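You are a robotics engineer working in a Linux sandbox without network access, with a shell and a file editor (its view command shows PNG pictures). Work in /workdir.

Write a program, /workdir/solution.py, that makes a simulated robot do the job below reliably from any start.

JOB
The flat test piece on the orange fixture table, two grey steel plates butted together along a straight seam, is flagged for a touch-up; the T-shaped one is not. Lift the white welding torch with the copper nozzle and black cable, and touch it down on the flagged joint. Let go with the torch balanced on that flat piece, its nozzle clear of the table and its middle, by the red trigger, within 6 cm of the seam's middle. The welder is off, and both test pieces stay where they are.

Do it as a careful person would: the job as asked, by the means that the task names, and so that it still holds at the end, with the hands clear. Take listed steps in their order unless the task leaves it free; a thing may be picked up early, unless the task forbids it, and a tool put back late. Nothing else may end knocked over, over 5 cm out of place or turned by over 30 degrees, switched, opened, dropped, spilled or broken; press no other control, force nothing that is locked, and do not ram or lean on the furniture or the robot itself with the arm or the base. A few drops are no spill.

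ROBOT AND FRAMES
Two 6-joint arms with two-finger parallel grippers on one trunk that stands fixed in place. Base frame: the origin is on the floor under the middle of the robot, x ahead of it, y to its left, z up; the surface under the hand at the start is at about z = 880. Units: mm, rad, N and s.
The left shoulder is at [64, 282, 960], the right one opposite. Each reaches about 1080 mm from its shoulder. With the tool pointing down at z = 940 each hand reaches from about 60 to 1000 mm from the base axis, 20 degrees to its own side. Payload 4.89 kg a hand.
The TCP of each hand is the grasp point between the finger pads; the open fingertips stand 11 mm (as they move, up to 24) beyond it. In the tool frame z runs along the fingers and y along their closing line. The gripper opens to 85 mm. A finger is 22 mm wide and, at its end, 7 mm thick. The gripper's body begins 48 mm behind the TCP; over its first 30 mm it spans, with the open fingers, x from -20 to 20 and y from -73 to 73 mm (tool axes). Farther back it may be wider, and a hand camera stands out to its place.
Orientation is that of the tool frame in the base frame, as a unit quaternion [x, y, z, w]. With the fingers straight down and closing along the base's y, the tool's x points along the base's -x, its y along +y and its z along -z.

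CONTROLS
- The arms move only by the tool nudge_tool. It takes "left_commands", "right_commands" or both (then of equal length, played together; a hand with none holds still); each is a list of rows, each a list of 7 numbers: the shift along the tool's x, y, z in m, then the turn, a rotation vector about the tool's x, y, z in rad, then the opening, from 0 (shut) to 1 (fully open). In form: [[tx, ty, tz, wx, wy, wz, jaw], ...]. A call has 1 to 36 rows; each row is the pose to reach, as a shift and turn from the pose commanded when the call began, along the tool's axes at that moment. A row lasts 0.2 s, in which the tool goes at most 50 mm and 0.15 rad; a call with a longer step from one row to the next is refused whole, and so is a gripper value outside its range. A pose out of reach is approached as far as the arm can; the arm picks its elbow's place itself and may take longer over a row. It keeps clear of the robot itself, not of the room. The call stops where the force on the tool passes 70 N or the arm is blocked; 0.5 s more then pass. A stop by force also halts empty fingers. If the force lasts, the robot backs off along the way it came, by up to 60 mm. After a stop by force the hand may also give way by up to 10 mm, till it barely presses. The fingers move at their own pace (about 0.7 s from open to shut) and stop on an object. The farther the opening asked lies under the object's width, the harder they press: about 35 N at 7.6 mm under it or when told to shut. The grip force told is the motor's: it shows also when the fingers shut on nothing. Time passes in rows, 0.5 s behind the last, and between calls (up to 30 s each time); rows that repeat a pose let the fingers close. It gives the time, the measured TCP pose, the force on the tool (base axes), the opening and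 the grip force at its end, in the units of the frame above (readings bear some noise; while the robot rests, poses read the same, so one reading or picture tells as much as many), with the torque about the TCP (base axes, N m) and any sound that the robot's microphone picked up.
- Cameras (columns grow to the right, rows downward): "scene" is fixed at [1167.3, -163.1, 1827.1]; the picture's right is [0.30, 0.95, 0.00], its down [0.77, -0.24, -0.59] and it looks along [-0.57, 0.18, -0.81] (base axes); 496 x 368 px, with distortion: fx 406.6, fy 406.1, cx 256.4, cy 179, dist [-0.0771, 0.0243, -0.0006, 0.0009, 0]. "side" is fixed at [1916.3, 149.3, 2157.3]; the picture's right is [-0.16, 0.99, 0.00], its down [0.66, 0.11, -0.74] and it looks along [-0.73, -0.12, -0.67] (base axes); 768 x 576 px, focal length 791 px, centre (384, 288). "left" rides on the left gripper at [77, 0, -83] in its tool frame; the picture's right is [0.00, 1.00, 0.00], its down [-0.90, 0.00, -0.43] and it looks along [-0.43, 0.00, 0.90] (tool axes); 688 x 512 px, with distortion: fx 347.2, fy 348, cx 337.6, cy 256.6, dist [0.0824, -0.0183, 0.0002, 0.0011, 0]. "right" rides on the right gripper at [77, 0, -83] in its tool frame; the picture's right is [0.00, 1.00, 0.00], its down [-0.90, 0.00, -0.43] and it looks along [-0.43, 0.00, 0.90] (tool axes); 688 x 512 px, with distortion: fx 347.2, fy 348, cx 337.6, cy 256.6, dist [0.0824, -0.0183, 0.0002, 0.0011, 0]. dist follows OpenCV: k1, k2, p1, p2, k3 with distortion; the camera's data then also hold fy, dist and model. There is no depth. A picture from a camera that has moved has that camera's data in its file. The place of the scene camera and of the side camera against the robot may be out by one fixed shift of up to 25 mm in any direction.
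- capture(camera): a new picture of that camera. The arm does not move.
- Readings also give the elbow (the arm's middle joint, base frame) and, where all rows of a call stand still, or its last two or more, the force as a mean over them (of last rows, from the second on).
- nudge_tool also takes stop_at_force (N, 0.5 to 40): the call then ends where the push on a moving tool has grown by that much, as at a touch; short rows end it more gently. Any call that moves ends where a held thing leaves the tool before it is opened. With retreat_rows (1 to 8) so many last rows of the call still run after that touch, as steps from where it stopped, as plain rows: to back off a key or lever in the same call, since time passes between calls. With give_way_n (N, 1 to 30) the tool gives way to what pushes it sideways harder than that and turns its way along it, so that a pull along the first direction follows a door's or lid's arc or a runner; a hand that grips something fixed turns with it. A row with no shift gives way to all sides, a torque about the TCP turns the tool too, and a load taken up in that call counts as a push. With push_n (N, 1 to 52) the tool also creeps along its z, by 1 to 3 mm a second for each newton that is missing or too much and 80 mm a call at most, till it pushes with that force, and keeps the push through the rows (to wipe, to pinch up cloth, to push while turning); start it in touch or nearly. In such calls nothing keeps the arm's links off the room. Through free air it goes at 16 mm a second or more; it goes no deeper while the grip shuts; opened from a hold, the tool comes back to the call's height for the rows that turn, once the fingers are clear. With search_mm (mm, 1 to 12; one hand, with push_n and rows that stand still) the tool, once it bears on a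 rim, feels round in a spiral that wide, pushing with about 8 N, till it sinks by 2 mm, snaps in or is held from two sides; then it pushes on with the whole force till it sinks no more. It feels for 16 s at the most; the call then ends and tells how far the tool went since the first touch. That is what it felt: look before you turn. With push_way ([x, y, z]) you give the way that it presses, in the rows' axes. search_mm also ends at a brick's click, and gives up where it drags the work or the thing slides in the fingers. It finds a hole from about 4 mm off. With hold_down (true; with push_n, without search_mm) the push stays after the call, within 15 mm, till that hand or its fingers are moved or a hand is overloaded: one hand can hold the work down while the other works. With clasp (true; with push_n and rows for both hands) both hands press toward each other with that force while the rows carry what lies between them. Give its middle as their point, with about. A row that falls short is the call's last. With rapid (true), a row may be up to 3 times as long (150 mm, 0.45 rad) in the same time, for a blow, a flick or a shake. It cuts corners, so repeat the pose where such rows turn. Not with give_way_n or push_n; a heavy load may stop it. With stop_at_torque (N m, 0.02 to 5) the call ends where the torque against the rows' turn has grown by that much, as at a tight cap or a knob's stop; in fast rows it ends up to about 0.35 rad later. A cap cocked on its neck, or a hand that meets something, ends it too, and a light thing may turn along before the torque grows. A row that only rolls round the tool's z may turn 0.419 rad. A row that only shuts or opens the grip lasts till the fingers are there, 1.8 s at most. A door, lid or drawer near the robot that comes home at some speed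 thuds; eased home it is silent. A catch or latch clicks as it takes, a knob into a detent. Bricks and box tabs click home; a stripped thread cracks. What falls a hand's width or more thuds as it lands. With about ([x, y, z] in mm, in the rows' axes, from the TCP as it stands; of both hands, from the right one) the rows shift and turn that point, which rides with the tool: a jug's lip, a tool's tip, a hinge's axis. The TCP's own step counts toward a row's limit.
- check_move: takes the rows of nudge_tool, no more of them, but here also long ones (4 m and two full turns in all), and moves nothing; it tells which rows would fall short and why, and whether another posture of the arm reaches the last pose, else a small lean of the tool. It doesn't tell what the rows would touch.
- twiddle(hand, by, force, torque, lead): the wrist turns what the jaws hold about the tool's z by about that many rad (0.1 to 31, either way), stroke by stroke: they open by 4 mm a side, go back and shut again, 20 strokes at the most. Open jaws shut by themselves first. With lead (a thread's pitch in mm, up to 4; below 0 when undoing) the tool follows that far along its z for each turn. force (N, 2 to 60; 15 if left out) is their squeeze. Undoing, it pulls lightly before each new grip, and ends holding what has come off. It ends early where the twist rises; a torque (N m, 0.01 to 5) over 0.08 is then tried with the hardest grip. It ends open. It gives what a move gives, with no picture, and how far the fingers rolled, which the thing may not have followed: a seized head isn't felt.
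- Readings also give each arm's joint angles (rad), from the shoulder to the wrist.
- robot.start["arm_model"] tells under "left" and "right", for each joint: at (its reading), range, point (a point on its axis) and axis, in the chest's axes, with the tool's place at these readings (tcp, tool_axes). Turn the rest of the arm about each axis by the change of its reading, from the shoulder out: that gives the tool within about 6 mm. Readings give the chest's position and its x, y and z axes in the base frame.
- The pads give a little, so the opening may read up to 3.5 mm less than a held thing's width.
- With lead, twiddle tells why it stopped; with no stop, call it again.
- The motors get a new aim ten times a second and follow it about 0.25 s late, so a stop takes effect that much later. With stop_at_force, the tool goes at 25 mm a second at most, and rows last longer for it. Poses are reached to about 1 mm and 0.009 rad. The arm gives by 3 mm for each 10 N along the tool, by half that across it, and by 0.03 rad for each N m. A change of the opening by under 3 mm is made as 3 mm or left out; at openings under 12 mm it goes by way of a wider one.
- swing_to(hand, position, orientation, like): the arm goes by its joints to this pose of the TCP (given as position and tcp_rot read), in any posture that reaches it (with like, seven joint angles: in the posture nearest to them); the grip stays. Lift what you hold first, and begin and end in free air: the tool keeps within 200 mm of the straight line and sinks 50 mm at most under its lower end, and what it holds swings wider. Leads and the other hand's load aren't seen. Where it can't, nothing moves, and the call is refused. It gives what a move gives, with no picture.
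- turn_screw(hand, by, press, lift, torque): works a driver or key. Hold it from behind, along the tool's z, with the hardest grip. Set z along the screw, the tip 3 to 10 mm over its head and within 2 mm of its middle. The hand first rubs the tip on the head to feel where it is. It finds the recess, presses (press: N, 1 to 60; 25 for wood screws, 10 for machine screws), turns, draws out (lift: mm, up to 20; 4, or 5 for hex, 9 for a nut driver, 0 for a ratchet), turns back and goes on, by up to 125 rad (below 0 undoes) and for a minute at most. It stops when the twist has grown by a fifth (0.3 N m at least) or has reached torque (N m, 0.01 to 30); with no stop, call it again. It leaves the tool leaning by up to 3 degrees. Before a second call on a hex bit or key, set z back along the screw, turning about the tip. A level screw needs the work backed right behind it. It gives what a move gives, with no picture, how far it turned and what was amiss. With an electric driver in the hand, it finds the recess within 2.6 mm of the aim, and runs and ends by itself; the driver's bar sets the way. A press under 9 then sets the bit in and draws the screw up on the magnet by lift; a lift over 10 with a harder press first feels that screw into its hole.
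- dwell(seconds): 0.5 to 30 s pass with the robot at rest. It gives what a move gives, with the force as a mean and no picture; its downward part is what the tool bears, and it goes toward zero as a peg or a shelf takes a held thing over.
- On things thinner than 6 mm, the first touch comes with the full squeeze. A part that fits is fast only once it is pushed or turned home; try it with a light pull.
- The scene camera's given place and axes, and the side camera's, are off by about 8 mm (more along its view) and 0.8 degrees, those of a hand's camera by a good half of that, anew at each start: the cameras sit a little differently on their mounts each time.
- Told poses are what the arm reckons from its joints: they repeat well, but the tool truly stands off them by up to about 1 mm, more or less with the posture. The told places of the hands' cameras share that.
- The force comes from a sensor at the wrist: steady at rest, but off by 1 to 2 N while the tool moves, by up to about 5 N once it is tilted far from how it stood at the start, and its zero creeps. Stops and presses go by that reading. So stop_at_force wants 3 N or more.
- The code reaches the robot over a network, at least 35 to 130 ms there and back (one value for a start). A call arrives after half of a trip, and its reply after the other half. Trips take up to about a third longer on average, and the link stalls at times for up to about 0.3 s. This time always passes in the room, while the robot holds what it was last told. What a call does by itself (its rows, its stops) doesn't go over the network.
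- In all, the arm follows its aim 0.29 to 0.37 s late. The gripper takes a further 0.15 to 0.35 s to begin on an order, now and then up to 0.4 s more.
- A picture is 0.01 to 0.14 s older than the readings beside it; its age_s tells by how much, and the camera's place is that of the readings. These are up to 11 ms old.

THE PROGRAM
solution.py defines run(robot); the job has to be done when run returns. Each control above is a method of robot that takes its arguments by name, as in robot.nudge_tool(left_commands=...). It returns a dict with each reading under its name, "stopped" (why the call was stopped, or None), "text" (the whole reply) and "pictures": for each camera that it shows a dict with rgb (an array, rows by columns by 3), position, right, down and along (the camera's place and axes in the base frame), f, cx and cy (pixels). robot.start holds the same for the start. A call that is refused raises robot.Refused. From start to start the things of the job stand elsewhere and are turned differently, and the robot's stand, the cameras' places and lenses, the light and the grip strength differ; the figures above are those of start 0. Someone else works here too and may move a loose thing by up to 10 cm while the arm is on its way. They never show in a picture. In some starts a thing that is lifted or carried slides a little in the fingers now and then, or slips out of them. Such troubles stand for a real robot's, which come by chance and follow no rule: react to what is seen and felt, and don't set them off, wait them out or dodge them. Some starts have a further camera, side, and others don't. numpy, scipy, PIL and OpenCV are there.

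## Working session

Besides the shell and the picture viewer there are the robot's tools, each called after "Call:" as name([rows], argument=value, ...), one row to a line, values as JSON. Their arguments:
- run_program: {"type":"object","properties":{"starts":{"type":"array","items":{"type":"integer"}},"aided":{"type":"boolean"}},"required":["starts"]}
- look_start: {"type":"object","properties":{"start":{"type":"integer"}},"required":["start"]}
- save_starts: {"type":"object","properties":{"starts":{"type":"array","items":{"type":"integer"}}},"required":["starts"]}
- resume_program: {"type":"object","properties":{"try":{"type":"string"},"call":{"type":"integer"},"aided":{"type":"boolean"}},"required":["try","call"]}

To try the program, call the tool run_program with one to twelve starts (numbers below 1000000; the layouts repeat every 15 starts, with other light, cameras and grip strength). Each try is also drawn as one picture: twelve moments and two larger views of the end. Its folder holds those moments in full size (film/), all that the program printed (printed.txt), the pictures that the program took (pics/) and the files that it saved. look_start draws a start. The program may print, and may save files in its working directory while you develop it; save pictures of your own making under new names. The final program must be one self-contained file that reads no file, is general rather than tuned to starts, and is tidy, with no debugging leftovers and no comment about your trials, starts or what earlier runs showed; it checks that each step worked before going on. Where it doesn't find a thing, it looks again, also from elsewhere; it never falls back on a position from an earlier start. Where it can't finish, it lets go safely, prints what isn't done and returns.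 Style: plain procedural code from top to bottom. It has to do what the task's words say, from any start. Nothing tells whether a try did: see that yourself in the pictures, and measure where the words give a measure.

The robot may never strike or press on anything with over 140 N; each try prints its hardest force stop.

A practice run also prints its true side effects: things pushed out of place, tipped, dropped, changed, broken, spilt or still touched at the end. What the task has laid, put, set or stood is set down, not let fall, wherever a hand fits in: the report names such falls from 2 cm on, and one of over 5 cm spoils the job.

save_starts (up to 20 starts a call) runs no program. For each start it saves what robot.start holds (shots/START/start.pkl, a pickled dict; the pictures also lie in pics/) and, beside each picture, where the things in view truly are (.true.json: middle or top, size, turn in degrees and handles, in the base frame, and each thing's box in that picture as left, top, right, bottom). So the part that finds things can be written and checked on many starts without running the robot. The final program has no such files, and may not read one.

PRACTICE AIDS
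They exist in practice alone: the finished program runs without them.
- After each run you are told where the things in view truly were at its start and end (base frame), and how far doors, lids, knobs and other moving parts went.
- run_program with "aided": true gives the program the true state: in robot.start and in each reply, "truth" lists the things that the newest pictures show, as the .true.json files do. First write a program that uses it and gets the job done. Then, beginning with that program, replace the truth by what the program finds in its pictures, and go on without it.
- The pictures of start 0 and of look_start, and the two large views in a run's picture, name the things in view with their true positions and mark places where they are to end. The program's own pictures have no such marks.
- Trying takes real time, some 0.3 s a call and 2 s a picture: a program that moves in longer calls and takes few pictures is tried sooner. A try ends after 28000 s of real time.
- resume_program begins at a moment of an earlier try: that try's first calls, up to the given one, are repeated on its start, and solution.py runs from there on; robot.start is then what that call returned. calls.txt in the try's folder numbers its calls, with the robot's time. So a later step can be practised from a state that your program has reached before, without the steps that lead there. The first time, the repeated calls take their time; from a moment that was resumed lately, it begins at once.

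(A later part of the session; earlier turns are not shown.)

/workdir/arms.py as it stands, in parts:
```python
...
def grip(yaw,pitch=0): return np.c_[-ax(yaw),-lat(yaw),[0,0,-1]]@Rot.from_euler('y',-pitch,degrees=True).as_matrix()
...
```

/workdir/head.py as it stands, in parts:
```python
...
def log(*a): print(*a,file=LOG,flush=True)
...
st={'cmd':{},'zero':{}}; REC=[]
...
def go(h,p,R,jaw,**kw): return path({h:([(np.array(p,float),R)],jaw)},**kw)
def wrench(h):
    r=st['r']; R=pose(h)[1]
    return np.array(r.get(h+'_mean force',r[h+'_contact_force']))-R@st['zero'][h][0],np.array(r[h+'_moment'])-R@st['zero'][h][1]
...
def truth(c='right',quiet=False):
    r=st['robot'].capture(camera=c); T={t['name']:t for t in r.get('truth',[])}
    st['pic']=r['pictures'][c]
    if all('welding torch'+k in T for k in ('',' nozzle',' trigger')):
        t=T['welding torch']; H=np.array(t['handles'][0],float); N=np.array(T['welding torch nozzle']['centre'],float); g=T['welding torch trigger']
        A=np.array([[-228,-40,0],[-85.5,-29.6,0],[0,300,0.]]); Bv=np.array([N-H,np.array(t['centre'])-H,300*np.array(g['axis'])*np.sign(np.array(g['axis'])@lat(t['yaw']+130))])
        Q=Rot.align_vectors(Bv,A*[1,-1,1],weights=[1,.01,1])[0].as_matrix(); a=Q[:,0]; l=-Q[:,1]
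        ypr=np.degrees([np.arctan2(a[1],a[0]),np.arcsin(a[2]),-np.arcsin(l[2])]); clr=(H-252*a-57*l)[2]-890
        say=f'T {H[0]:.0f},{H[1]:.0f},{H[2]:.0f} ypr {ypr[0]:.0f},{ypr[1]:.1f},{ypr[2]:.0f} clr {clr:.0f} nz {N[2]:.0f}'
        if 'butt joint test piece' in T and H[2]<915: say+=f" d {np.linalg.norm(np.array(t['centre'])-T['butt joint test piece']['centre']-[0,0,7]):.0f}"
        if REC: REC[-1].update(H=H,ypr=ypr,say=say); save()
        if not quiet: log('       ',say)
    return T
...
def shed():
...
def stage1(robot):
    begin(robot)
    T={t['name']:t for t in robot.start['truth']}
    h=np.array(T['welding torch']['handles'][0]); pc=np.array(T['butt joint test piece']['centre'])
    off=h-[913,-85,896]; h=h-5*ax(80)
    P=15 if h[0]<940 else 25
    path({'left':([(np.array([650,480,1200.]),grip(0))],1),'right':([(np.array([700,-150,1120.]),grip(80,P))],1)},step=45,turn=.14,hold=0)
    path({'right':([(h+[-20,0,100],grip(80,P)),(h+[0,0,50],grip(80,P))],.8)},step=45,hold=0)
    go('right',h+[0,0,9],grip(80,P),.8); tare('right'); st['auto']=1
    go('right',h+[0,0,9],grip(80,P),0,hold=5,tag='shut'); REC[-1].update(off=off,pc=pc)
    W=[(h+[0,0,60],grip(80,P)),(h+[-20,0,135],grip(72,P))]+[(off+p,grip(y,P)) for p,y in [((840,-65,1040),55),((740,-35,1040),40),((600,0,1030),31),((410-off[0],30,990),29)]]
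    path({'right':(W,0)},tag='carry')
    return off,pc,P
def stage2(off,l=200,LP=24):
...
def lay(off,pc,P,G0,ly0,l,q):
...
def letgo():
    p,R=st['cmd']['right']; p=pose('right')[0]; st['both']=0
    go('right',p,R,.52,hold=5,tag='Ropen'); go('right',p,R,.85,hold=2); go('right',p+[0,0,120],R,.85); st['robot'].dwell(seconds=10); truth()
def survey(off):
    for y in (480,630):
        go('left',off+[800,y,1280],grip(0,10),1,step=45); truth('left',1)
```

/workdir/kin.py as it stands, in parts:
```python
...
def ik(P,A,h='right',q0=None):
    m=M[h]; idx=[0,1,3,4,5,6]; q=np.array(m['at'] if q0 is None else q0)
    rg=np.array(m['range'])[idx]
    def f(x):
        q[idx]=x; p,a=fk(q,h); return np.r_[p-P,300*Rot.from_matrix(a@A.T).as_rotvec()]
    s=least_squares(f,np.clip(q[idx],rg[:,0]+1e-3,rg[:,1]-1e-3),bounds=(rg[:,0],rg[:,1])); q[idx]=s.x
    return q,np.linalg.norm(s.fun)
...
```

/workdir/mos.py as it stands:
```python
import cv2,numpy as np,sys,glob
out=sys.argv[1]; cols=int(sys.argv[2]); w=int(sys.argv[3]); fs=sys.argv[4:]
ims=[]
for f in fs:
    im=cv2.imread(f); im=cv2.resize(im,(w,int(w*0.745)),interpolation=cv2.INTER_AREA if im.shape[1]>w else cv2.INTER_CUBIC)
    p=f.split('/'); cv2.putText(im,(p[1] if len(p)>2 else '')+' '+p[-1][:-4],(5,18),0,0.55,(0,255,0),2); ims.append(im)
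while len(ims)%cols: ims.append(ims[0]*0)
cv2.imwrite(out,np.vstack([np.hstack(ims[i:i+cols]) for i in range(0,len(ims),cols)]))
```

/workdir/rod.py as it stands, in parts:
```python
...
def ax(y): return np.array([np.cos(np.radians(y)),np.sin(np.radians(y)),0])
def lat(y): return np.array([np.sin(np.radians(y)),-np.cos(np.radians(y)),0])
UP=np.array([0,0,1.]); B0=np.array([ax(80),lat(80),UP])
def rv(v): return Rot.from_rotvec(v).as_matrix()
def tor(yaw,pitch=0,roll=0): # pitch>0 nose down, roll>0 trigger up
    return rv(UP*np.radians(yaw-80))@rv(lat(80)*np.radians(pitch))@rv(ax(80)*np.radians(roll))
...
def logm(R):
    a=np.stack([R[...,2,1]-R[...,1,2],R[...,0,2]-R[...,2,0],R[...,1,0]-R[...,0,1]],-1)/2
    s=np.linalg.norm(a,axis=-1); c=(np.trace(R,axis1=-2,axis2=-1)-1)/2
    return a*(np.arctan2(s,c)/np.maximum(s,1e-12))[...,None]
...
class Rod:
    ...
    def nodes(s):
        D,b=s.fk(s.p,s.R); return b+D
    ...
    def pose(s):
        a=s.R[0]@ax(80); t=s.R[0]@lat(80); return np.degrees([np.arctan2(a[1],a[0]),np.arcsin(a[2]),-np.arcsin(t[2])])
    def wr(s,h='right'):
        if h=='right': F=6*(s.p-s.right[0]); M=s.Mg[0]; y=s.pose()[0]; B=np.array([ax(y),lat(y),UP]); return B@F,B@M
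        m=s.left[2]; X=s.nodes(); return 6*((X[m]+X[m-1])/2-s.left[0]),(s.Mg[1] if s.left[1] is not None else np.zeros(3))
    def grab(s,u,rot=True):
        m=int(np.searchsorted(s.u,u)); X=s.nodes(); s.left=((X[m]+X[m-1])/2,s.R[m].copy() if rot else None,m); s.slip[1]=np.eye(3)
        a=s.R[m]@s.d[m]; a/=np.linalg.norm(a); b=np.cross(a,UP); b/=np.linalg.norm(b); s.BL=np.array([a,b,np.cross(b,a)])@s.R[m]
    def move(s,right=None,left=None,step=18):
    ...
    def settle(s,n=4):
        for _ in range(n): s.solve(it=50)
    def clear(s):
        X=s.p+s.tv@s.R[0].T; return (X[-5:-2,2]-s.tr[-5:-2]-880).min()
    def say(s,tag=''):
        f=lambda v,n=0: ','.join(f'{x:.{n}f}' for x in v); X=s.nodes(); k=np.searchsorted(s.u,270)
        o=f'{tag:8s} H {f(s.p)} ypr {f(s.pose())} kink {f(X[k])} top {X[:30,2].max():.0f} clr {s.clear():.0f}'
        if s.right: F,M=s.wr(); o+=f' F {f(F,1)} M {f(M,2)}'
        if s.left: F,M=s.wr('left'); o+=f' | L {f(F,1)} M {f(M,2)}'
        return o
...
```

Call:
run_program(starts=[6], aided=true)

```text
start 6: the program ran to its end; ended at 45 s after 21 calls; force stops 0; side effects: torch is still touched; torch cable is still touched; picture: runs/016_start6/film.png
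truly, at the start (base frame, mm): welding torch middle [869.0, -214.0, 896.0], turned -50.0 degrees; butt joint test piece middle [590.0, 234.0, 884.0], turned -169.0 degrees; toggle clamp arm middle [630.0, -435.0, 1013.0], turned to -0.1 degrees (shut -3.0, open 78.0); clamp piston rod middle [540.0, -435.0, 968.0], slid to -0.1 (shut -4.0, open 50.0); steel beam workpiece middle [722.0, 215.0, 925.0], turned -90.0 degrees; T-joint test piece middle [495.0, 390.0, 902.0], turned -90.0 degrees; side pusher valve lever middle [309.0, -151.0, 848.0], turned to 50.0 degrees (shut -50.0, open 50.0); clamp valve lever middle [309.0, -306.0, 848.0], turned to 50.0 degrees (shut -50.0, open 50.0); side pusher pad middle [807.0, -35.0, 930.0], slid to 1.0 (shut -22.0, open 3.0); side pusher pad middle [807.0, 425.0, 930.0], slid to 1.0 (shut -22.0, open 3.0); welding torch nozzle middle [834.0, -353.0, 896.0], turned -50.0 degrees
truly, at the end (base frame, mm): welding torch middle [514.0, 295.0, 1023.0], turned -47.0 degrees; butt joint test piece middle [590.0, 234.0, 884.0], turned -169.0 degrees; welding torch trigger middle [523.0, 334.0, 1025.0], slid to -0.0 (shut 0.0, open 4.0); clamp piston rod middle [890.0, 795.0, 968.0], slid to -0.1 (shut -4.0, open 50.0); T-joint test piece middle [495.0, 390.0, 902.0], turned -90.0 degrees; toggle clamp arm middle [981.0, 795.0, 1013.0], turned to -0.1 degrees (shut -3.0, open 78.0); side pusher pad middle [807.0, 870.0, 930.0], slid to 1.0 (shut -22.0, open 3.0); toggle clamp arm middle [631.0, 795.0, 1013.0], turned to -0.1 degrees (shut -3.0, open 78.0); welding torch nozzle middle [486.0, 154.0, 1012.0], turned -47.0 degrees; steel beam workpiece middle [722.0, 215.0, 925.0], turned -90.0 degrees; side pusher pad middle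 [807.0, 425.0, 930.0], slid to 1.0 (shut -22.0, open 3.0); clamp piston rod middle [540.0, 795.0, 968.0], slid to -0.1 (shut -4.0, open 50.0); side pusher pad middle [1157.0, 870.0, 930.0], slid to 1.0 (shut -22.0, open 3.0); torch cable middle [1094.0, 472.0, 950.0]; side pusher pad middle [1122.0, 1026.0, 930.0], slid to 0.8 (shut -22.0, open 3.0)
truly, parts that move: toggle clamp arm turns from -3 (shut) to 78 (open) degrees: -0.1 at the start, -0.1 to -0.1 on the way, -0.1 at the end; clamp piston rod slides from -4 (shut) to 50 (open) mm: -0.1 at the start, -0.1 to -0.1 on the way, -0.1 at the end; side pusher valve lever turns from -50 (shut) to 50 (open) degrees: 50 at the start, 50 to 50 on the way, 50 at the end; clamp valve lever turns from -50 (shut) to 50 (open) degrees: 50 at the start, 50 to 50 on the way, 50 at the end; side pusher pad slides from -22 (shut) to 3 (open) mm: 1 at the start, 0.8 to 1 on the way, 0.8 at the end; welding torch trigger slides from 0 (shut) to 4 (open) mm: -0 at the start, -0 to -0 on the way, -0 at the end; toggle clamp arm turns from -3 (shut) to 78 (open) degrees: -0.1 at the start, -0.1 to -0.1 on the way, -0.1 at the end; toggle clamp arm turns from -3 (shut) to 78 (open) degrees: -0.1 at the start, -0.1 to -0.1 on the way, -0.1 at the end
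```

```bash
cd /workdir; cat runs/016*/log.txt
```

```text
shut    t11 R 912,-140,906 y80 w37 F -0.8,-1.9,0.3 M 0.00,-0.05,0.02  T 914,-135,896 ypr 80,0.0,0 clr 6 nz 896 d 527
carry   t21 R 413,-20,991 y29 w36 F 10.6,4.5,-11.8 M 0.33,-0.12,-0.41  T 419,-18,980 ypr 28,5.7,11 clr 76 nz 965
cable [ 915.   64. 1011.] 17 17 1.05
grip    t34 R 413,-20,991 y29 w36 F 10.0,4.2,-11.8 M 0.27,-0.07,-0.47 | L 915,64,1012 y16 w15 F -0.4,-0.5,0.1 M -0.04,0.04,-0.21  T 419,-18,980 ypr 28,5.7,11 clr 76 nz 965
half    t40 R 486,190,1039 y58 w36 F 2.8,1.6,-11.7 M -0.06,-0.00,-0.17 | L 890,451,1093 y20 w15 F 3.9,9.8,-2.0 M 0.00,-0.27,-0.69  T 491,194,1028 ypr 57,5.3,10 clr 125 nz 1014
OFF right [ 562.  400. 1039.] [ 551.4  369.5 1039.3] ['right hand out of reach, approached as far as the arm can: row 17 (row 17: joint 3 at its end (1 is at the shoulder); short by 8.0 mm and 0.017 rad)']
```

```bash
cd /workdir; cat kin.py; python3 - <<'E'
import kin,numpy as np
from arms import *
for P in (0,15,25):
  for z in (915,1040):
    row=[]
    for x in (450,500,550,600):
        for y in range(280,620,10):
            q,e=kin.ik(np.array([x,y,z],float),grip(88,P),'right')
            if e>2 or q[3]<.25: break
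        row.append(y)
    print(P,z,row)
print(kin.ik(np.array([551.4,369.5,1039.3]),grip(86,15),'right'))
E
grep -n "joint angles" runs/016_start6/printed.txt | tail -2; tail -3 runs/016_start6/calls.txt | cut -c1-300
```

```text
import numpy as np, pickle
from scipy.spatial.transform import Rotation as Rot
from scipy.optimize import least_squares
M=pickle.load(open('/workdir/shots/0/start.pkl','rb'))['arm_model']
def fk(q,h='right',pts=False):
    m=M[h]; R=np.eye(3); t=np.array([0,0,960.]); out=[]
    for i in range(7):
        p=np.array(m['point'][i]); out.append(R@p+t)
        a=np.array(m['axis'][i])
        if not a.any(): continue
        r=Rot.from_rotvec(a/np.linalg.norm(a)*(q[i]-m['at'][i])).as_matrix()
        t=t+R@(p-r@p); R=R@r
    P=R@np.array(m['tcp'])+t; A=R@np.array(m['tool_axes']).T
    return (P,A,out) if pts else (P,A)
def ik(P,A,h='right',q0=None):
    m=M[h]; idx=[0,1,3,4,5,6]; q=np.array(m['at'] if q0 is None else q0)
    rg=np.array(m['range'])[idx]
    def f(x):
        q[idx]=x; p,a=fk(q,h); return np.r_[p-P,300*Rot.from_matrix(a@A.T).as_rotvec()]
    s=least_squares(f,np.clip(q[idx],rg[:,0]+1e-3,rg[:,1]-1e-3),bounds=(rg[:,0],rg[:,1])); q[idx]=s.x
    return q,np.linalg.norm(s.fun)
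def grip(yaw,pitch,roll=0):
    a=np.array([np.cos(np.radians(yaw)),np.sin(np.radians(yaw)),0]); z=np.array([0,0,-1.]); y=np.cross(z,a)
    A=np.c_[a,y,z]
    return Rot.from_rotvec(-a*np.radians(roll)).as_matrix()@A@Rot.from_euler('y',pitch,degrees=True).as_matrix()
if __name__=='__main__':
    print(grip(80,25,10).round(2))
    for P in [(913,-85,896),(963,-135,896),(913,-85,1000),(963,-135,1000),(1000,-50,896),(1000,-50,1000)]:
        print(P)
        for roll in (0,5,10,20):
            s=''
            for pitch in (0,15,25,35,45):
                q,e=ik(np.array(P,float),grip(80,pitch,roll)); s+=f'  p{pitch}: e={e:5.1f} elbow={q[3]:.2f} ez={fk(q,pts=True)[2][3][2]:.0f}'
            print('  roll',roll,s)
0 915 [390, 370, 340, 300]
0 1040 [350, 320, 280, 280]
15 915 [460, 430, 400, 370]
15 1040 [420, 390, 360, 320]
25 915 [500, 480, 450, 410]
25 1040 [470, 440, 410, 370]
(array([ 0.82607698,  1.18989497,  0.        ,  0.03491   ,  1.43762324,
        1.40733912, -0.65692465]), np.float64(3.0154137058078443))
19 40.0 s nudge_tool
20 40.1 s capture
21 44.5 s nudge_tool
```

```bash
cd /workdir; sed -i 's/P=15 if h\[0\]<940 else 25/P=25/' head.py; sed -i "s/if 'butt joint test piece' in T and H\[2\]<915/if 'butt joint test piece' in T and H[2]<915 and H[0]<700/" head.py; cat head.py > solution.py; cat >> solution.py <<'E'
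def run(robot):
    off,pc,P=stage1(robot); l=175
    G,ly=stage2(off,l)
    lay(off,pc,P,G,ly,l,dict(dY=4,sc=-82,tt=-18,ox=-70,oy=80,phi=12,lo=15,zo=1080,phi2=-2,k=.95,gz=966,ly=14,lp=0,tw=0))
    shed(); letgo(); survey(off)
E
```

```text
(no output)
```

Call:
run_program(starts=[6], aided=true)

```text
start 6: the program ran to its end; ended at 15 s after 9 calls; force stops 0; side effects: none; picture: runs/017_start6/film.png
truly, at the start (base frame, mm): welding torch middle [869.0, -214.0, 896.0], turned -50.0 degrees; butt joint test piece middle [590.0, 234.0, 884.0], turned -169.0 degrees; toggle clamp arm middle [630.0, -435.0, 1013.0], turned to -0.1 degrees (shut -3.0, open 78.0); clamp piston rod middle [540.0, -435.0, 968.0], slid to -0.1 (shut -4.0, open 50.0); steel beam workpiece middle [722.0, 215.0, 925.0], turned -90.0 degrees; T-joint test piece middle [495.0, 390.0, 902.0], turned -90.0 degrees; side pusher valve lever middle [309.0, -151.0, 848.0], turned to 50.0 degrees (shut -50.0, open 50.0); clamp valve lever middle [309.0, -306.0, 848.0], turned to 50.0 degrees (shut -50.0, open 50.0); side pusher pad middle [807.0, -35.0, 930.0], slid to 1.0 (shut -22.0, open 3.0); side pusher pad middle [807.0, 425.0, 930.0], slid to 1.0 (shut -22.0, open 3.0); welding torch nozzle middle [834.0, -353.0, 896.0], turned -50.0 degrees
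truly, at the end (base frame, mm): welding torch middle [856.0, -204.0, 896.0], turned -54.0 degrees; butt joint test piece middle [590.0, 234.0, 884.0], turned -169.0 degrees; welding torch trigger middle [869.0, -167.0, 897.0], slid to -0.0 (shut 0.0, open 4.0); side pusher pad middle [807.0, -35.0, 930.0], slid to 1.0 (shut -22.0, open 3.0); welding torch nozzle middle [812.0, -342.0, 891.0], turned -54.0 degrees; side pusher pad middle [807.0, 425.0, 930.0], slid to 1.0 (shut -22.0, open 3.0); side pusher pad middle [1157.0, -35.0, 930.0], slid to 1.0 (shut -22.0, open 3.0); clamp piston rod middle [890.0, -435.0, 968.0], slid to -0.1 (shut -4.0, open 50.0); toggle clamp arm middle [980.0, -435.0, 1013.0], turned to -0.1 degrees (shut -3.0, open 78.0); steel beam workpiece middle [1072.0, 215.0, 925.0], turned -90.0 degrees; steel beam workpiece middle [722.0, 215.0, 925.0], turned -90.0 degrees; side pusher pad middle [1157.0, 425.0, 930.0], slid to 1.0 (shut -22.0, open 3.0); side pusher pad middle [807.0, -515.0, 930.0], slid to 1.0 (shut -22.0, open 3.0); toggle clamp arm middle [630.0, -435.0, 1013.0], turned to -0.1 degrees (shut -3.0, open 78.0)
truly, parts that move: toggle clamp arm turns from -3 (shut) to 78 (open) degrees: -0.1 at the start, -0.1 to -0.1 on the way, -0.1 at the end; clamp piston rod slides from -4 (shut) to 50 (open) mm: -0.1 at the start, -0.1 to -0.1 on the way, -0.1 at the end; side pusher valve lever turns from -50 (shut) to 50 (open) degrees: 50 at the start, 50 to 50 on the way, 50 at the end; clamp valve lever turns from -50 (shut) to 50 (open) degrees: 50 at the start, 50 to 50 on the way, 50 at the end; side pusher pad slides from -22 (shut) to 3 (open) mm: 1 at the start, 1 to 1 on the way, 1 at the end; welding torch trigger slides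 from 0 (shut) to 4 (open) mm: -0 at the start, -0 to -0 on the way, -0 at the end; toggle clamp arm turns from -3 (shut) to 78 (open) degrees: -0.1 at the start, -0.1 to -0.1 on the way, -0.1 at the end; toggle clamp arm turns from -3 (shut) to 78 (open) degrees: -0.1 at the start, -0.1 to -0.1 on the way, -0.1 at the end
```

```bash
cd /workdir; cat runs/017*/log.txt
```

```text
shut    t11 R 912,-140,905 y80 w37 F 1.4,-1.1,0.3 M 0.03,-0.01,0.06  T 914,-135,896 ypr 80,0.0,0 clr 6 nz 896
carry   t13 R 901,-140,999 y75 w0 F 0.7,0.2,-0.4 M 0.05,-0.06,-0.01 stopped in row 6 (right hand): the held thing left the tool; the comma T 904,-129,899 ypr 77,2.0,0 clr 0 nz 891
OFF left [1316.  215. 1140.] [ 895.   381.8 1177.6] ['left hand out of reach, approached as far as the arm can: row 6 (row 6: joint 3 at its end (1 is at the shoulder); short by 5.0 mm and 0.0 rad)']
```

Call:
run_program(starts=[6], aided=true)

```text
start 6: the program ran to its end; ended at 86 s after 45 calls; force stops 0; side effects: none; picture: runs/018_start6/film.png
truly, at the start (base frame, mm): welding torch middle [869.0, -214.0, 896.0], turned -50.0 degrees; butt joint test piece middle [590.0, 234.0, 884.0], turned -169.0 degrees; toggle clamp arm middle [630.0, -435.0, 1013.0], turned to -0.1 degrees (shut -3.0, open 78.0); clamp piston rod middle [540.0, -435.0, 968.0], slid to -0.1 (shut -4.0, open 50.0); steel beam workpiece middle [722.0, 215.0, 925.0], turned -90.0 degrees; T-joint test piece middle [495.0, 390.0, 902.0], turned -90.0 degrees; side pusher valve lever middle [309.0, -151.0, 848.0], turned to 50.0 degrees (shut -50.0, open 50.0); clamp valve lever middle [309.0, -306.0, 848.0], turned to 50.0 degrees (shut -50.0, open 50.0); side pusher pad middle [807.0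, -35.0, 930.0], slid to 1.0 (shut -22.0, open 3.0); side pusher pad middle [807.0, 425.0, 930.0], slid to 1.0 (shut -22.0, open 3.0); welding torch nozzle middle [834.0, -353.0, 896.0], turned -50.0 degrees
truly, at the end (base frame, mm): welding torch middle [577.0, 235.0, 902.0], turned -40.0 degrees; butt joint test piece middle [590.0, 234.0, 884.0], turned -169.0 degrees; welding torch trigger middle [581.0, 274.0, 903.0], slid to -0.0 (shut 0.0, open 4.0); steel beam workpiece middle [722.0, 215.0, 925.0], turned -90.0 degrees; T-joint test piece middle [495.0, 390.0, 902.0], turned -90.0 degrees; side pusher pad middle [807.0, 425.0, 930.0], slid to 1.0 (shut -22.0, open 3.0); welding torch nozzle middle [566.0, 91.0, 898.0], turned -40.0 degrees; toggle clamp arm middle [631.0, 795.0, 1013.0], turned to -0.1 degrees (shut -3.0, open 78.0); toggle clamp arm middle [981.0, 795.0, 1013.0], turned to -0.1 degrees (shut -3.0, open 78.0); clamp piston rod middle [890.0, 795.0, 968.0], slid to -0.1 (shut -4.0, open 50.0); side pusher pad middle [807.0, -35.0, 930.0], slid to 1.0 (shut -22.0, open 3.0)
truly, parts that move: toggle clamp arm turns from -3 (shut) to 78 (open) degrees: -0.1 at the start, -0.1 to -0.1 on the way, -0.1 at the end; clamp piston rod slides from -4 (shut) to 50 (open) mm: -0.1 at the start, -0.1 to -0.1 on the way, -0.1 at the end; side pusher valve lever turns from -50 (shut) to 50 (open) degrees: 50 at the start, 50 to 50 on the way, 50 at the end; clamp valve lever turns from -50 (shut) to 50 (open) degrees: 50 at the start, 50 to 50 on the way, 50 at the end; side pusher pad slides from -22 (shut) to 3 (open) mm: 1 at the start, 1 to 1 on the way, 1 at the end; welding torch trigger slides from 0 (shut) to 4 (open) mm: -0 at the start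, -0 to -0 on the way, -0 at the end; toggle clamp arm turns from -3 (shut) to 78 (open) degrees: -0.1 at the start, -0.1 to -0.1 on the way, -0.1 at the end; toggle clamp arm turns from -3 (shut) to 78 (open) degrees: -0.1 at the start, -0.1 to -0.1 on the way, -0.1 at the end
```

```bash
cd /workdir; cat runs/018*/log.txt
```

```text
shut    t11 R 912,-140,905 y80 w37 F 0.1,-0.7,-0.1 M -0.03,0.03,0.08  T 914,-135,896 ypr 80,0.0,0 clr 6 nz 896
carry   t21 R 414,-20,991 y28 w36 F 10.5,3.9,-11.5 M 0.26,-0.08,-0.37  T 419,-18,980 ypr 27,4.4,9 clr 80 nz 969
cable [ 915.   65. 1013.] 16 14 1.04
grip    t35 R 413,-20,991 y28 w36 F 9.9,3.6,-11.4 M 0.23,-0.04,-0.38 | L 915,66,1014 y16 w15 F -0.2,-0.1,0.0 M -0.01,0.04,-0.17  T 419,-18,980 ypr 27,4.7,10 clr 79 nz 968
half    t40 R 476,185,1030 y58 w36 F 2.6,1.7,-11.8 M -0.05,0.04,-0.09 | L 879,446,1084 y20 w16 F 3.8,9.9,-1.2 M -0.07,-0.12,-0.74  T 481,189,1019 ypr 57,4.3,9 clr 119 nz 1008
over    t46 R 542,390,1029 y88 w36 F 0.2,-0.1,-12.5 M -0.18,0.03,0.12 | L 784,764,1083 y25 w16 F 5.7,12.6,-3.6 M 0.01,-0.46,-0.87  T 544,395,1018 ypr 87,3.7,8 clr 120 nz 1009
above   t49 R 612,309,945 y88 w36 F -1.3,-1.9,-12.8 M -0.20,-0.24,0.43 | L 852,647,997 y12 w15 F 5.6,1.4,1.6 M -0.07,0.08,-0.22  T 613,315,933 ypr 87,3.5,7 clr 35 nz 924
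down    t51 R 610,311,924 y88 w36 F -1.7,-6.1,-8.8 M -0.46,-0.10,0.34 | L 852,647,974 y12 w15 F 5.3,1.6,3.2 M -0.03,0.06,-0.18  T 611,316,912 ypr 87,3.9,6 clr 11 nz 901 d 22
press   t53 R 609,311,921 y87 w36 F -1.8,-10.2,-4.6 M -0.74,-0.07,0.20 | L 851,647,974 y12 w15 F 5.1,1.9,3.4 M -0.01,-0.02,-0.16  T 611,316,910 ypr 87,4.0,6 clr 8 nz 898 d 20
press   t54 R 609,311,921 y87 w36 F -2.3,-10.4,-0.7 M -0.64,-0.41,0.31 | L 851,647,974 y12 w15 F 5.1,2.0,3.4 M -0.04,0.00,-0.17  T 611,316,909 ypr 87,3.5,6 clr 9 nz 899 d 20
press   t56 R 610,311,920 y87 w36 F -2.4,-11.2,0.9 M -0.99,-0.10,0.12 | L 851,646,974 y12 w15 F 5.1,2.1,3.4 M -0.01,-0.01,-0.17  T 611,316,909 ypr 87,3.2,5 clr 10 nz 900 d 20
Lopen   t60 R 610,311,920 y87 w36 F -2.4,-11.4,1.3 M -0.89,-0.27,0.12 | L 851,646,975 y12 w85 F 1.6,1.0,1.5 M -0.07,-0.09,0.03  T 611,316,909 ypr 87,3.3,6 clr 10 nz 900 d 20
Ropen   t63 R 607,313,922 y87 w43 F -2.9,-11.2,-3.1 M -0.21,0.20,-0.42  T 608,319,906 ypr 88,0.5,-12 clr 2 nz 896 d 17
        T 607,319,906 ypr 88,0.2,-12 clr 4 nz 897 d 17
```

```bash
cd /workdir; ls runs/018_start6/pics | tail -22 | tr '\n' ' '; P=runs/018_start6/pics; python3 mos.py /tmp/m.png 2 620 $(ls $P/*scene.png | tail -1) $(ls $P/*right.png | tail -1) $(ls $P/*left.png | tail -2)
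```

```text
029_scene.json 029_scene.png 031_scene.json 031_scene.png 033_scene.json 033_scene.png 035_scene.json 035_scene.png 037_scene.json 037_scene.png 039_scene.json 039_scene.png 041_scene.json 041_scene.png 044_scene.json 044_scene.png 050_right.json 050_right.png 052_left.json 052_left.png 055_left.json 055_left.png 
```

View /tmp/m.png

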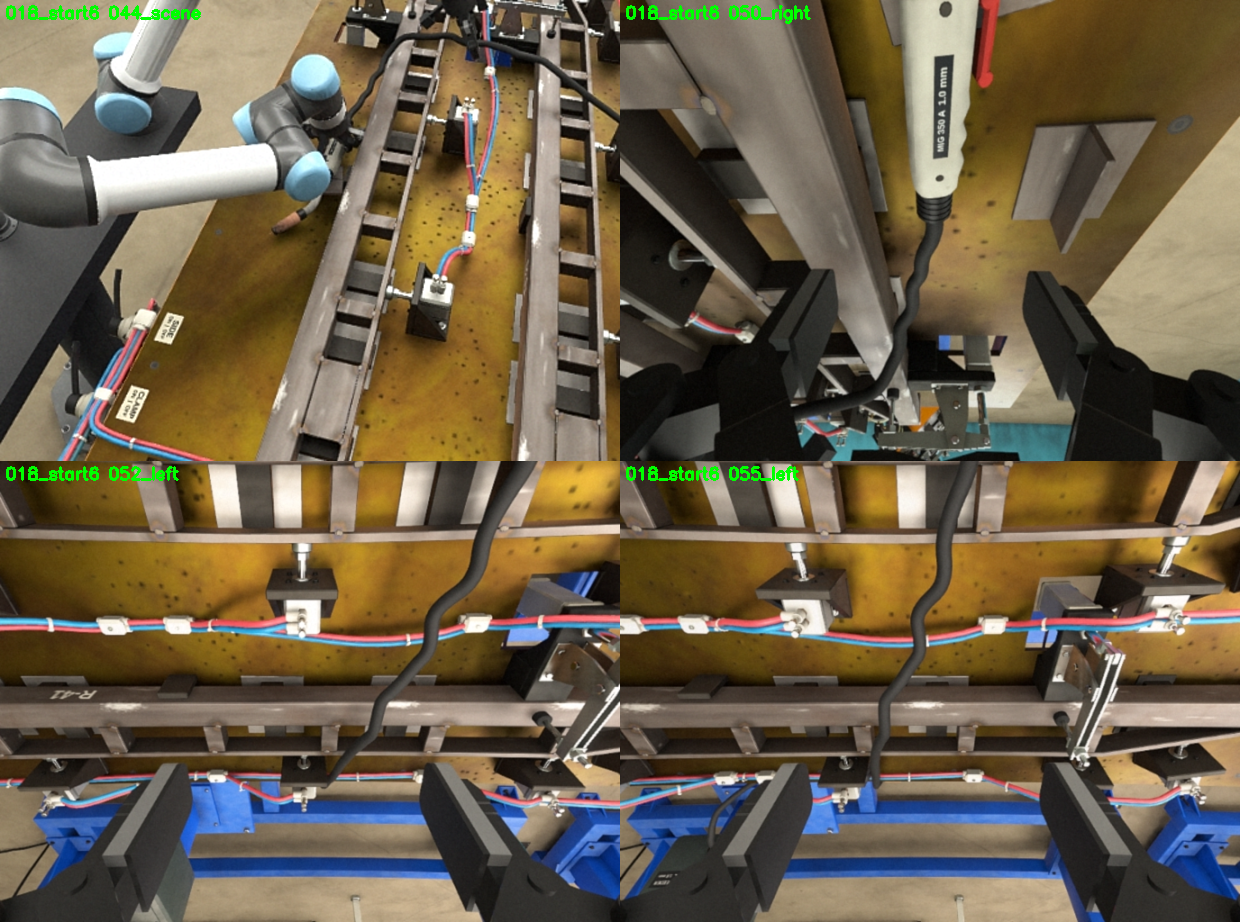

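```bash
cd /workdir; cat > rp.py <<'E'
from rod import *
import pickle,sys,glob
def hand0(yaw,pitch): return np.c_[-ax(yaw),-lat(yaw),-UP]@Rot.from_euler('y',-pitch,degrees=True).as_matrix()
def load(run):
    R=pickle.load(open(glob.glob(f'runs/{run}*/rec.pkl')[0] if '/' not in run else run,'rb')); i=[k for k,x in enumerate(R) if x['tag']=='shut'][0]; return R[i:]
def replay(REC,P,v=False,skip=(),step=25):
    off=REC[0]['off']; r=Rod((REC[0]['pc']-off)[:2],**P); r.pc=REC[0]['pc']-off; r.settle(2); r.KR=np.full(3,1e5); r.TR=np.full(3,1e4)
    r.right=(r.p.copy(),r.R[0].copy()); E=[]; f=lambda v,n=0: ','.join(f'{x:.{n}f}' for x in v)
    def rel(x):
        p,R=x['cmd']; return R.T@(x['H']-p),R.T@tor(*x['ypr'])
    cmd=None
    for x in REC:
        if 'right' in x['ways']: cmd=x['ways']['right'][0][-1]
        x['cmd']=cmd
    last=rel(REC[0]); free=False
    for i,x in enumerate(REC[1:],1):
        w=x['ways']; rw=w.get('right'); lw=w.get('left')
        if x['tag']=='grip':
            X=r.nodes(); G=x['pose']['left'][0]-off-[0,0,4]; j=np.interp(G[0],X[6:25,0],r.u[6:25]); r.grab(j); m=r.left[2]
            g=np.array([np.interp(j,r.u,X[:,k]) for k in range(3)]); E+=[(g[1]-G[1])/12,(g[2]-G[2])/6]; v and print('  cable',g.round(),G.round())
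            p,R=lw[0][-1]; lrel=(R.T@(r.left[0]+[0,G[1]-g[1],G[2]-g[2]]+off-p),R.T@r.left[1])
        if lw and lw[1]>.1 and r.left: r.left=None; r.settle(3)
        if rw and rw[1]>.1 and not free: free=True; r.right=None; r.settle(7)
        if not free and (rw or (lw and r.left)):
            new=rel(x) if 'H' in x else last; n=len((rw or lw)[0])
            for k in range(n):
                u=(k+1)/n; a=b=None
                if rw: p,R=rw[0][k]; a=(p-off+R@(last[0]*(1-u)+new[0]*u),R@last[1]@rv(logm(last[1].T@new[1])*u))
                if lw and r.left: p,R=lw[0][k]; b=(p-off+R@lrel[0],R@lrel[1])
                r.move(a,b,step=step)
            last=new
        if not x['tag'] and 'H' not in x: continue
        if free:
            if i==max(k for k,y in enumerate(REC) if 'H' in y):
                E+=list((r.pose()-x['ypr'])/[1.5,.7,1.5])+list((r.p-x['H']+off)/[5,5,1.5]); v and print(r.say('free'),'<>',x['say'])
            continue
        y=r.pose()[0]; B=np.array([ax(y),lat(y),UP]); F,M=x['W']['right']; M=M+np.cross(x['pose']['right'][0]-x.get('H',r.p+off),F)/1e3; F,M=B@F,B@M; fm,mm=r.wr()
        touch=r.p[2]<912 or r.clear()<4 or x['tag'] in skip
        if x['tag'] not in skip and x['tag']!='grip':
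            E+=list((fm-F)/[1.2,1.2,.7]*[1,1,not touch]*(1-.6*touch))+list((mm-M)/[.06,.12,.15]*[not touch,not touch,1])
        s=''
        if r.left and x['tag'] not in ('grip','press'):
            LF,LM=x['W']['left']; lf,lm=r.wr('left'); E+=list((lf-LF)/[1.5,1.5,.8])+list((lm-LM)/[.15,.2,.2]); s=f' L {f(LF,1)} M {f(LM,2)}'
        if v and x['tag'] not in ('press','Lside'): print(r.say(x['tag']),'\n      real F',f(F,1),'M',f(M,2),s)
    return np.array(E),r
if __name__=='__main__':
    E,r=replay(load(sys.argv[1]),dict(tc=-6),True,skip=('down','press','Lopen','Lup'))
E
time python3 rp.py 018
```

```text
carry    H 421,32,978 ypr 27,4,9 kink 752,151,1018 top 1018 clr 75 F 10.5,4.6,-12.7 M 0.19,-0.22,-0.60 
      real F 10.6,3.6,-11.5 M 0.29,-0.14,-0.36 
         H 421,32,978 ypr 27,4,9 kink 752,151,1018 top 1018 clr 75 F 10.5,4.6,-12.7 M 0.19,-0.22,-0.60 
      real F 10.6,3.2,-11.4 M 0.25,-0.11,-0.36 
         H 421,32,978 ypr 27,4,9 kink 752,151,1018 top 1018 clr 75 F 10.5,4.6,-12.7 M 0.19,-0.22,-0.60 
      real F 10.6,3.3,-11.4 M 0.26,-0.12,-0.36 
  cable [ 915.  115. 1004.] [ 915.  116. 1010.]
grip     H 421,32,978 ypr 27,4,9 kink 751,151,1021 top 1021 clr 75 F 11.0,4.8,-12.3 M 0.18,-0.15,-0.63 | L 0.1,-0.1,-0.8 M -0.00,0.00,0.01 
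      real F 10.0,3.3,-11.4 M 0.25,-0.08,-0.37 
half     H 482,239,1017 ypr 56,4,9 kink 709,499,1081 top 1082 clr 114 F 5.4,2.7,-11.3 M -0.00,0.17,-0.33 | L 1.5,-6.5,-1.6 M -0.22,-0.08,-0.28 
      real F 2.7,1.6,-11.8 M -0.05,0.08,-0.09  L 7.0,-8.0,-1.2 M -0.10,0.09,-0.74
over     H 544,446,1016 ypr 86,4,8 kink 618,779,1080 top 1082 clr 115 F 3.1,1.3,-11.6 M -0.09,0.18,-0.15 | L 7.7,-8.7,-2.7 M -0.17,-0.02,-0.40 
      real F 0.2,-0.1,-12.5 M -0.20,0.10,0.12  L 10.5,-8.9,-3.6 M -0.19,0.42,-0.87
above    H 613,365,931 ypr 87,3,7 kink 684,697,993 top 1016 clr 30 F 0.1,-1.0,-12.5 M -0.14,0.03,0.20 | L 3.2,-0.9,2.0 M -0.04,-0.30,0.02 
      real F -1.3,-1.9,-12.8 M -0.24,-0.15,0.42  L 5.7,-0.2,1.6 M -0.06,-0.09,-0.22
down     H 611,366,910 ypr 87,4,6 kink 684,697,975 top 997 clr 8 F 0.2,-0.7,-11.5 M -0.07,0.11,0.23 | L 2.4,-1.1,3.2 M -0.04,-0.26,0.04 
      real F -1.7,-6.1,-8.8 M -0.54,-0.03,0.31  L 5.5,-0.5,3.2 M -0.02,-0.06,-0.18
Lopen    H 611,366,908 ypr 87,3,5 kink 704,670,1006 top 1046 clr 8 F 0.5,-0.6,-4.2 M -0.19,0.11,0.06 
      real F -2.4,-11.4,1.3 M -1.01,-0.26,0.06 
free     H 611,366,907 ypr 87,2,-5 kink 702,667,1009 top 1045 clr 2 <> T 607,319,906 ypr 90,0.8,-7 clr 6 nz 898 d 17
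real	0m2.432s
user	0m2.307s
sys	0m0.054s
```

```bash
cd /workdir; python3 - <<'E'
import pickle
R=pickle.load(open('runs/018_start6/rec.pkl','rb'))
for x in R[-8:]: print(x['tag'],list(x['ways']),x.get('say'),x['pose']['left'][0].round(),x['pose']['right'][0].round())
E
tail -14 runs/018_start6/calls.txt | tr '\n' ';'; ls runs/018_start6/film | tr '\n' ' '
```

```text
press ['right'] T 611,316,909 ypr 87,3.2,5 clr 10 nz 900 d 20 [851. 646. 974.] [610. 311. 920.]
Lopen ['left'] T 611,316,909 ypr 87,3.3,6 clr 10 nz 900 d 20 [851. 646. 975.] [610. 311. 920.]
 ['left'] None [851. 646. 993.] [609. 311. 920.]
Ropen ['right'] T 608,319,906 ypr 88,0.5,-12 clr 2 nz 896 d 17 [852. 646. 994.] [607. 313. 922.]
 ['right'] None [851. 646. 994.] [596. 317. 919.]
 ['right'] T 607,319,906 ypr 88,0.2,-12 clr 4 nz 897 d 17 [852. 646. 994.] [ 610.  310. 1040.]
 ['left'] T 607,319,906 ypr 90,0.8,-7 clr 6 nz 898 d 17 [ 800.  430. 1280.] [ 609.  310. 1040.]
 ['left'] T 607,319,906 ypr 90,0.8,-7 clr 6 nz 898 d 17 [ 800.  580. 1280.] [ 609.  310. 1040.]
32 56.2 s capture;33 59.5 s nudge_tool;34 59.6 s capture;35 61.4 s nudge_tool;36 63.3 s nudge_tool;37 63.4 s capture;38 66.5 s nudge_tool;39 69.0 s nudge_tool;40 79.7 s dwell;41 79.8 s capture;42 83.9 s nudge_tool;43 84.0 s capture;44 86.2 s nudge_tool;45 86.3 s capture;00_0s.png 01_11s.png 02_19s.png 03_27s.png 04_35s.png 05_41s.png 06_49s.png 07_53s.png 08_56s.png 09_63s.png 10_80s.png 11_86s.png 
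```

View /workdir/runs/018_start6/film.png

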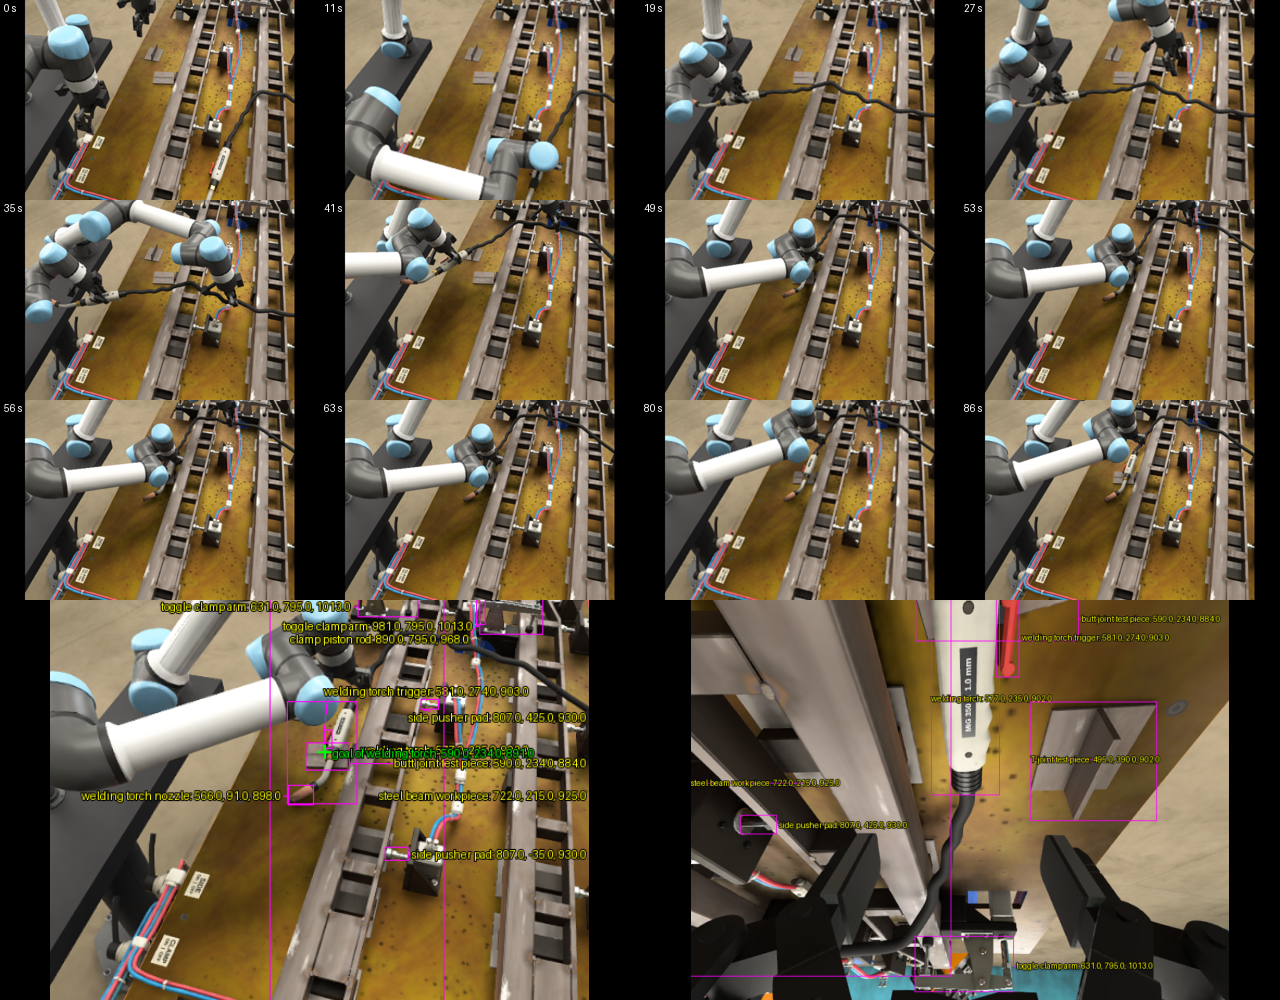

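```bash
cd /workdir; cat >> head.py <<'E'
def ease():
    for i in range(7):
        p,R=st['cmd']['left']; F,M=wrench('left')
        if np.linalg.norm(F)<1.3: break
        go('left',p+np.clip(F*[4,9,9],-25,25),Rot.from_rotvec(np.clip(M*[0,.25,.25],-.1,.1)).as_matrix()@R,0,tag='ease' if i%2 else '',hold=2)
    p,R=st['cmd']['left']; go('left',p,R,1,hold=5,tag='Lopen')
    go('left',p-R[:,2]*70,R,1,tag='Lup')
def params(pc,off,**kw):
    q=dict(dY=4,sc=-78,tt=-15,ox=-70,oy=80,phi=12,lo=15,zo=1080,phi2=0,k=.95,gz=968,ly=12,lp=0,tw=0); q.update(kw); x,y=(pc-off)[:2]
    q['tt']=max(q['tt'],x-593)
    return q
E
sed -i "s/def survey(off):/def survey(off,ys=(480,630)):/; s/for y in (480,630):/for y in ys:/" head.py
cat head.py > solution.py; cat >> solution.py <<'E'
def run(robot):
    off,pc,P=stage1(robot); l=175
    G,ly=stage2(off,l); y=(pc-off)[1]
    q=params(pc,off) if y>190 else params(pc,off,gz=1028,lp=5)
    log(q); lay(off,pc,P,G,ly,l,q)
    ease(); letgo(); survey(off,(y+250,y+400))
E
```

```text
(no output)
```

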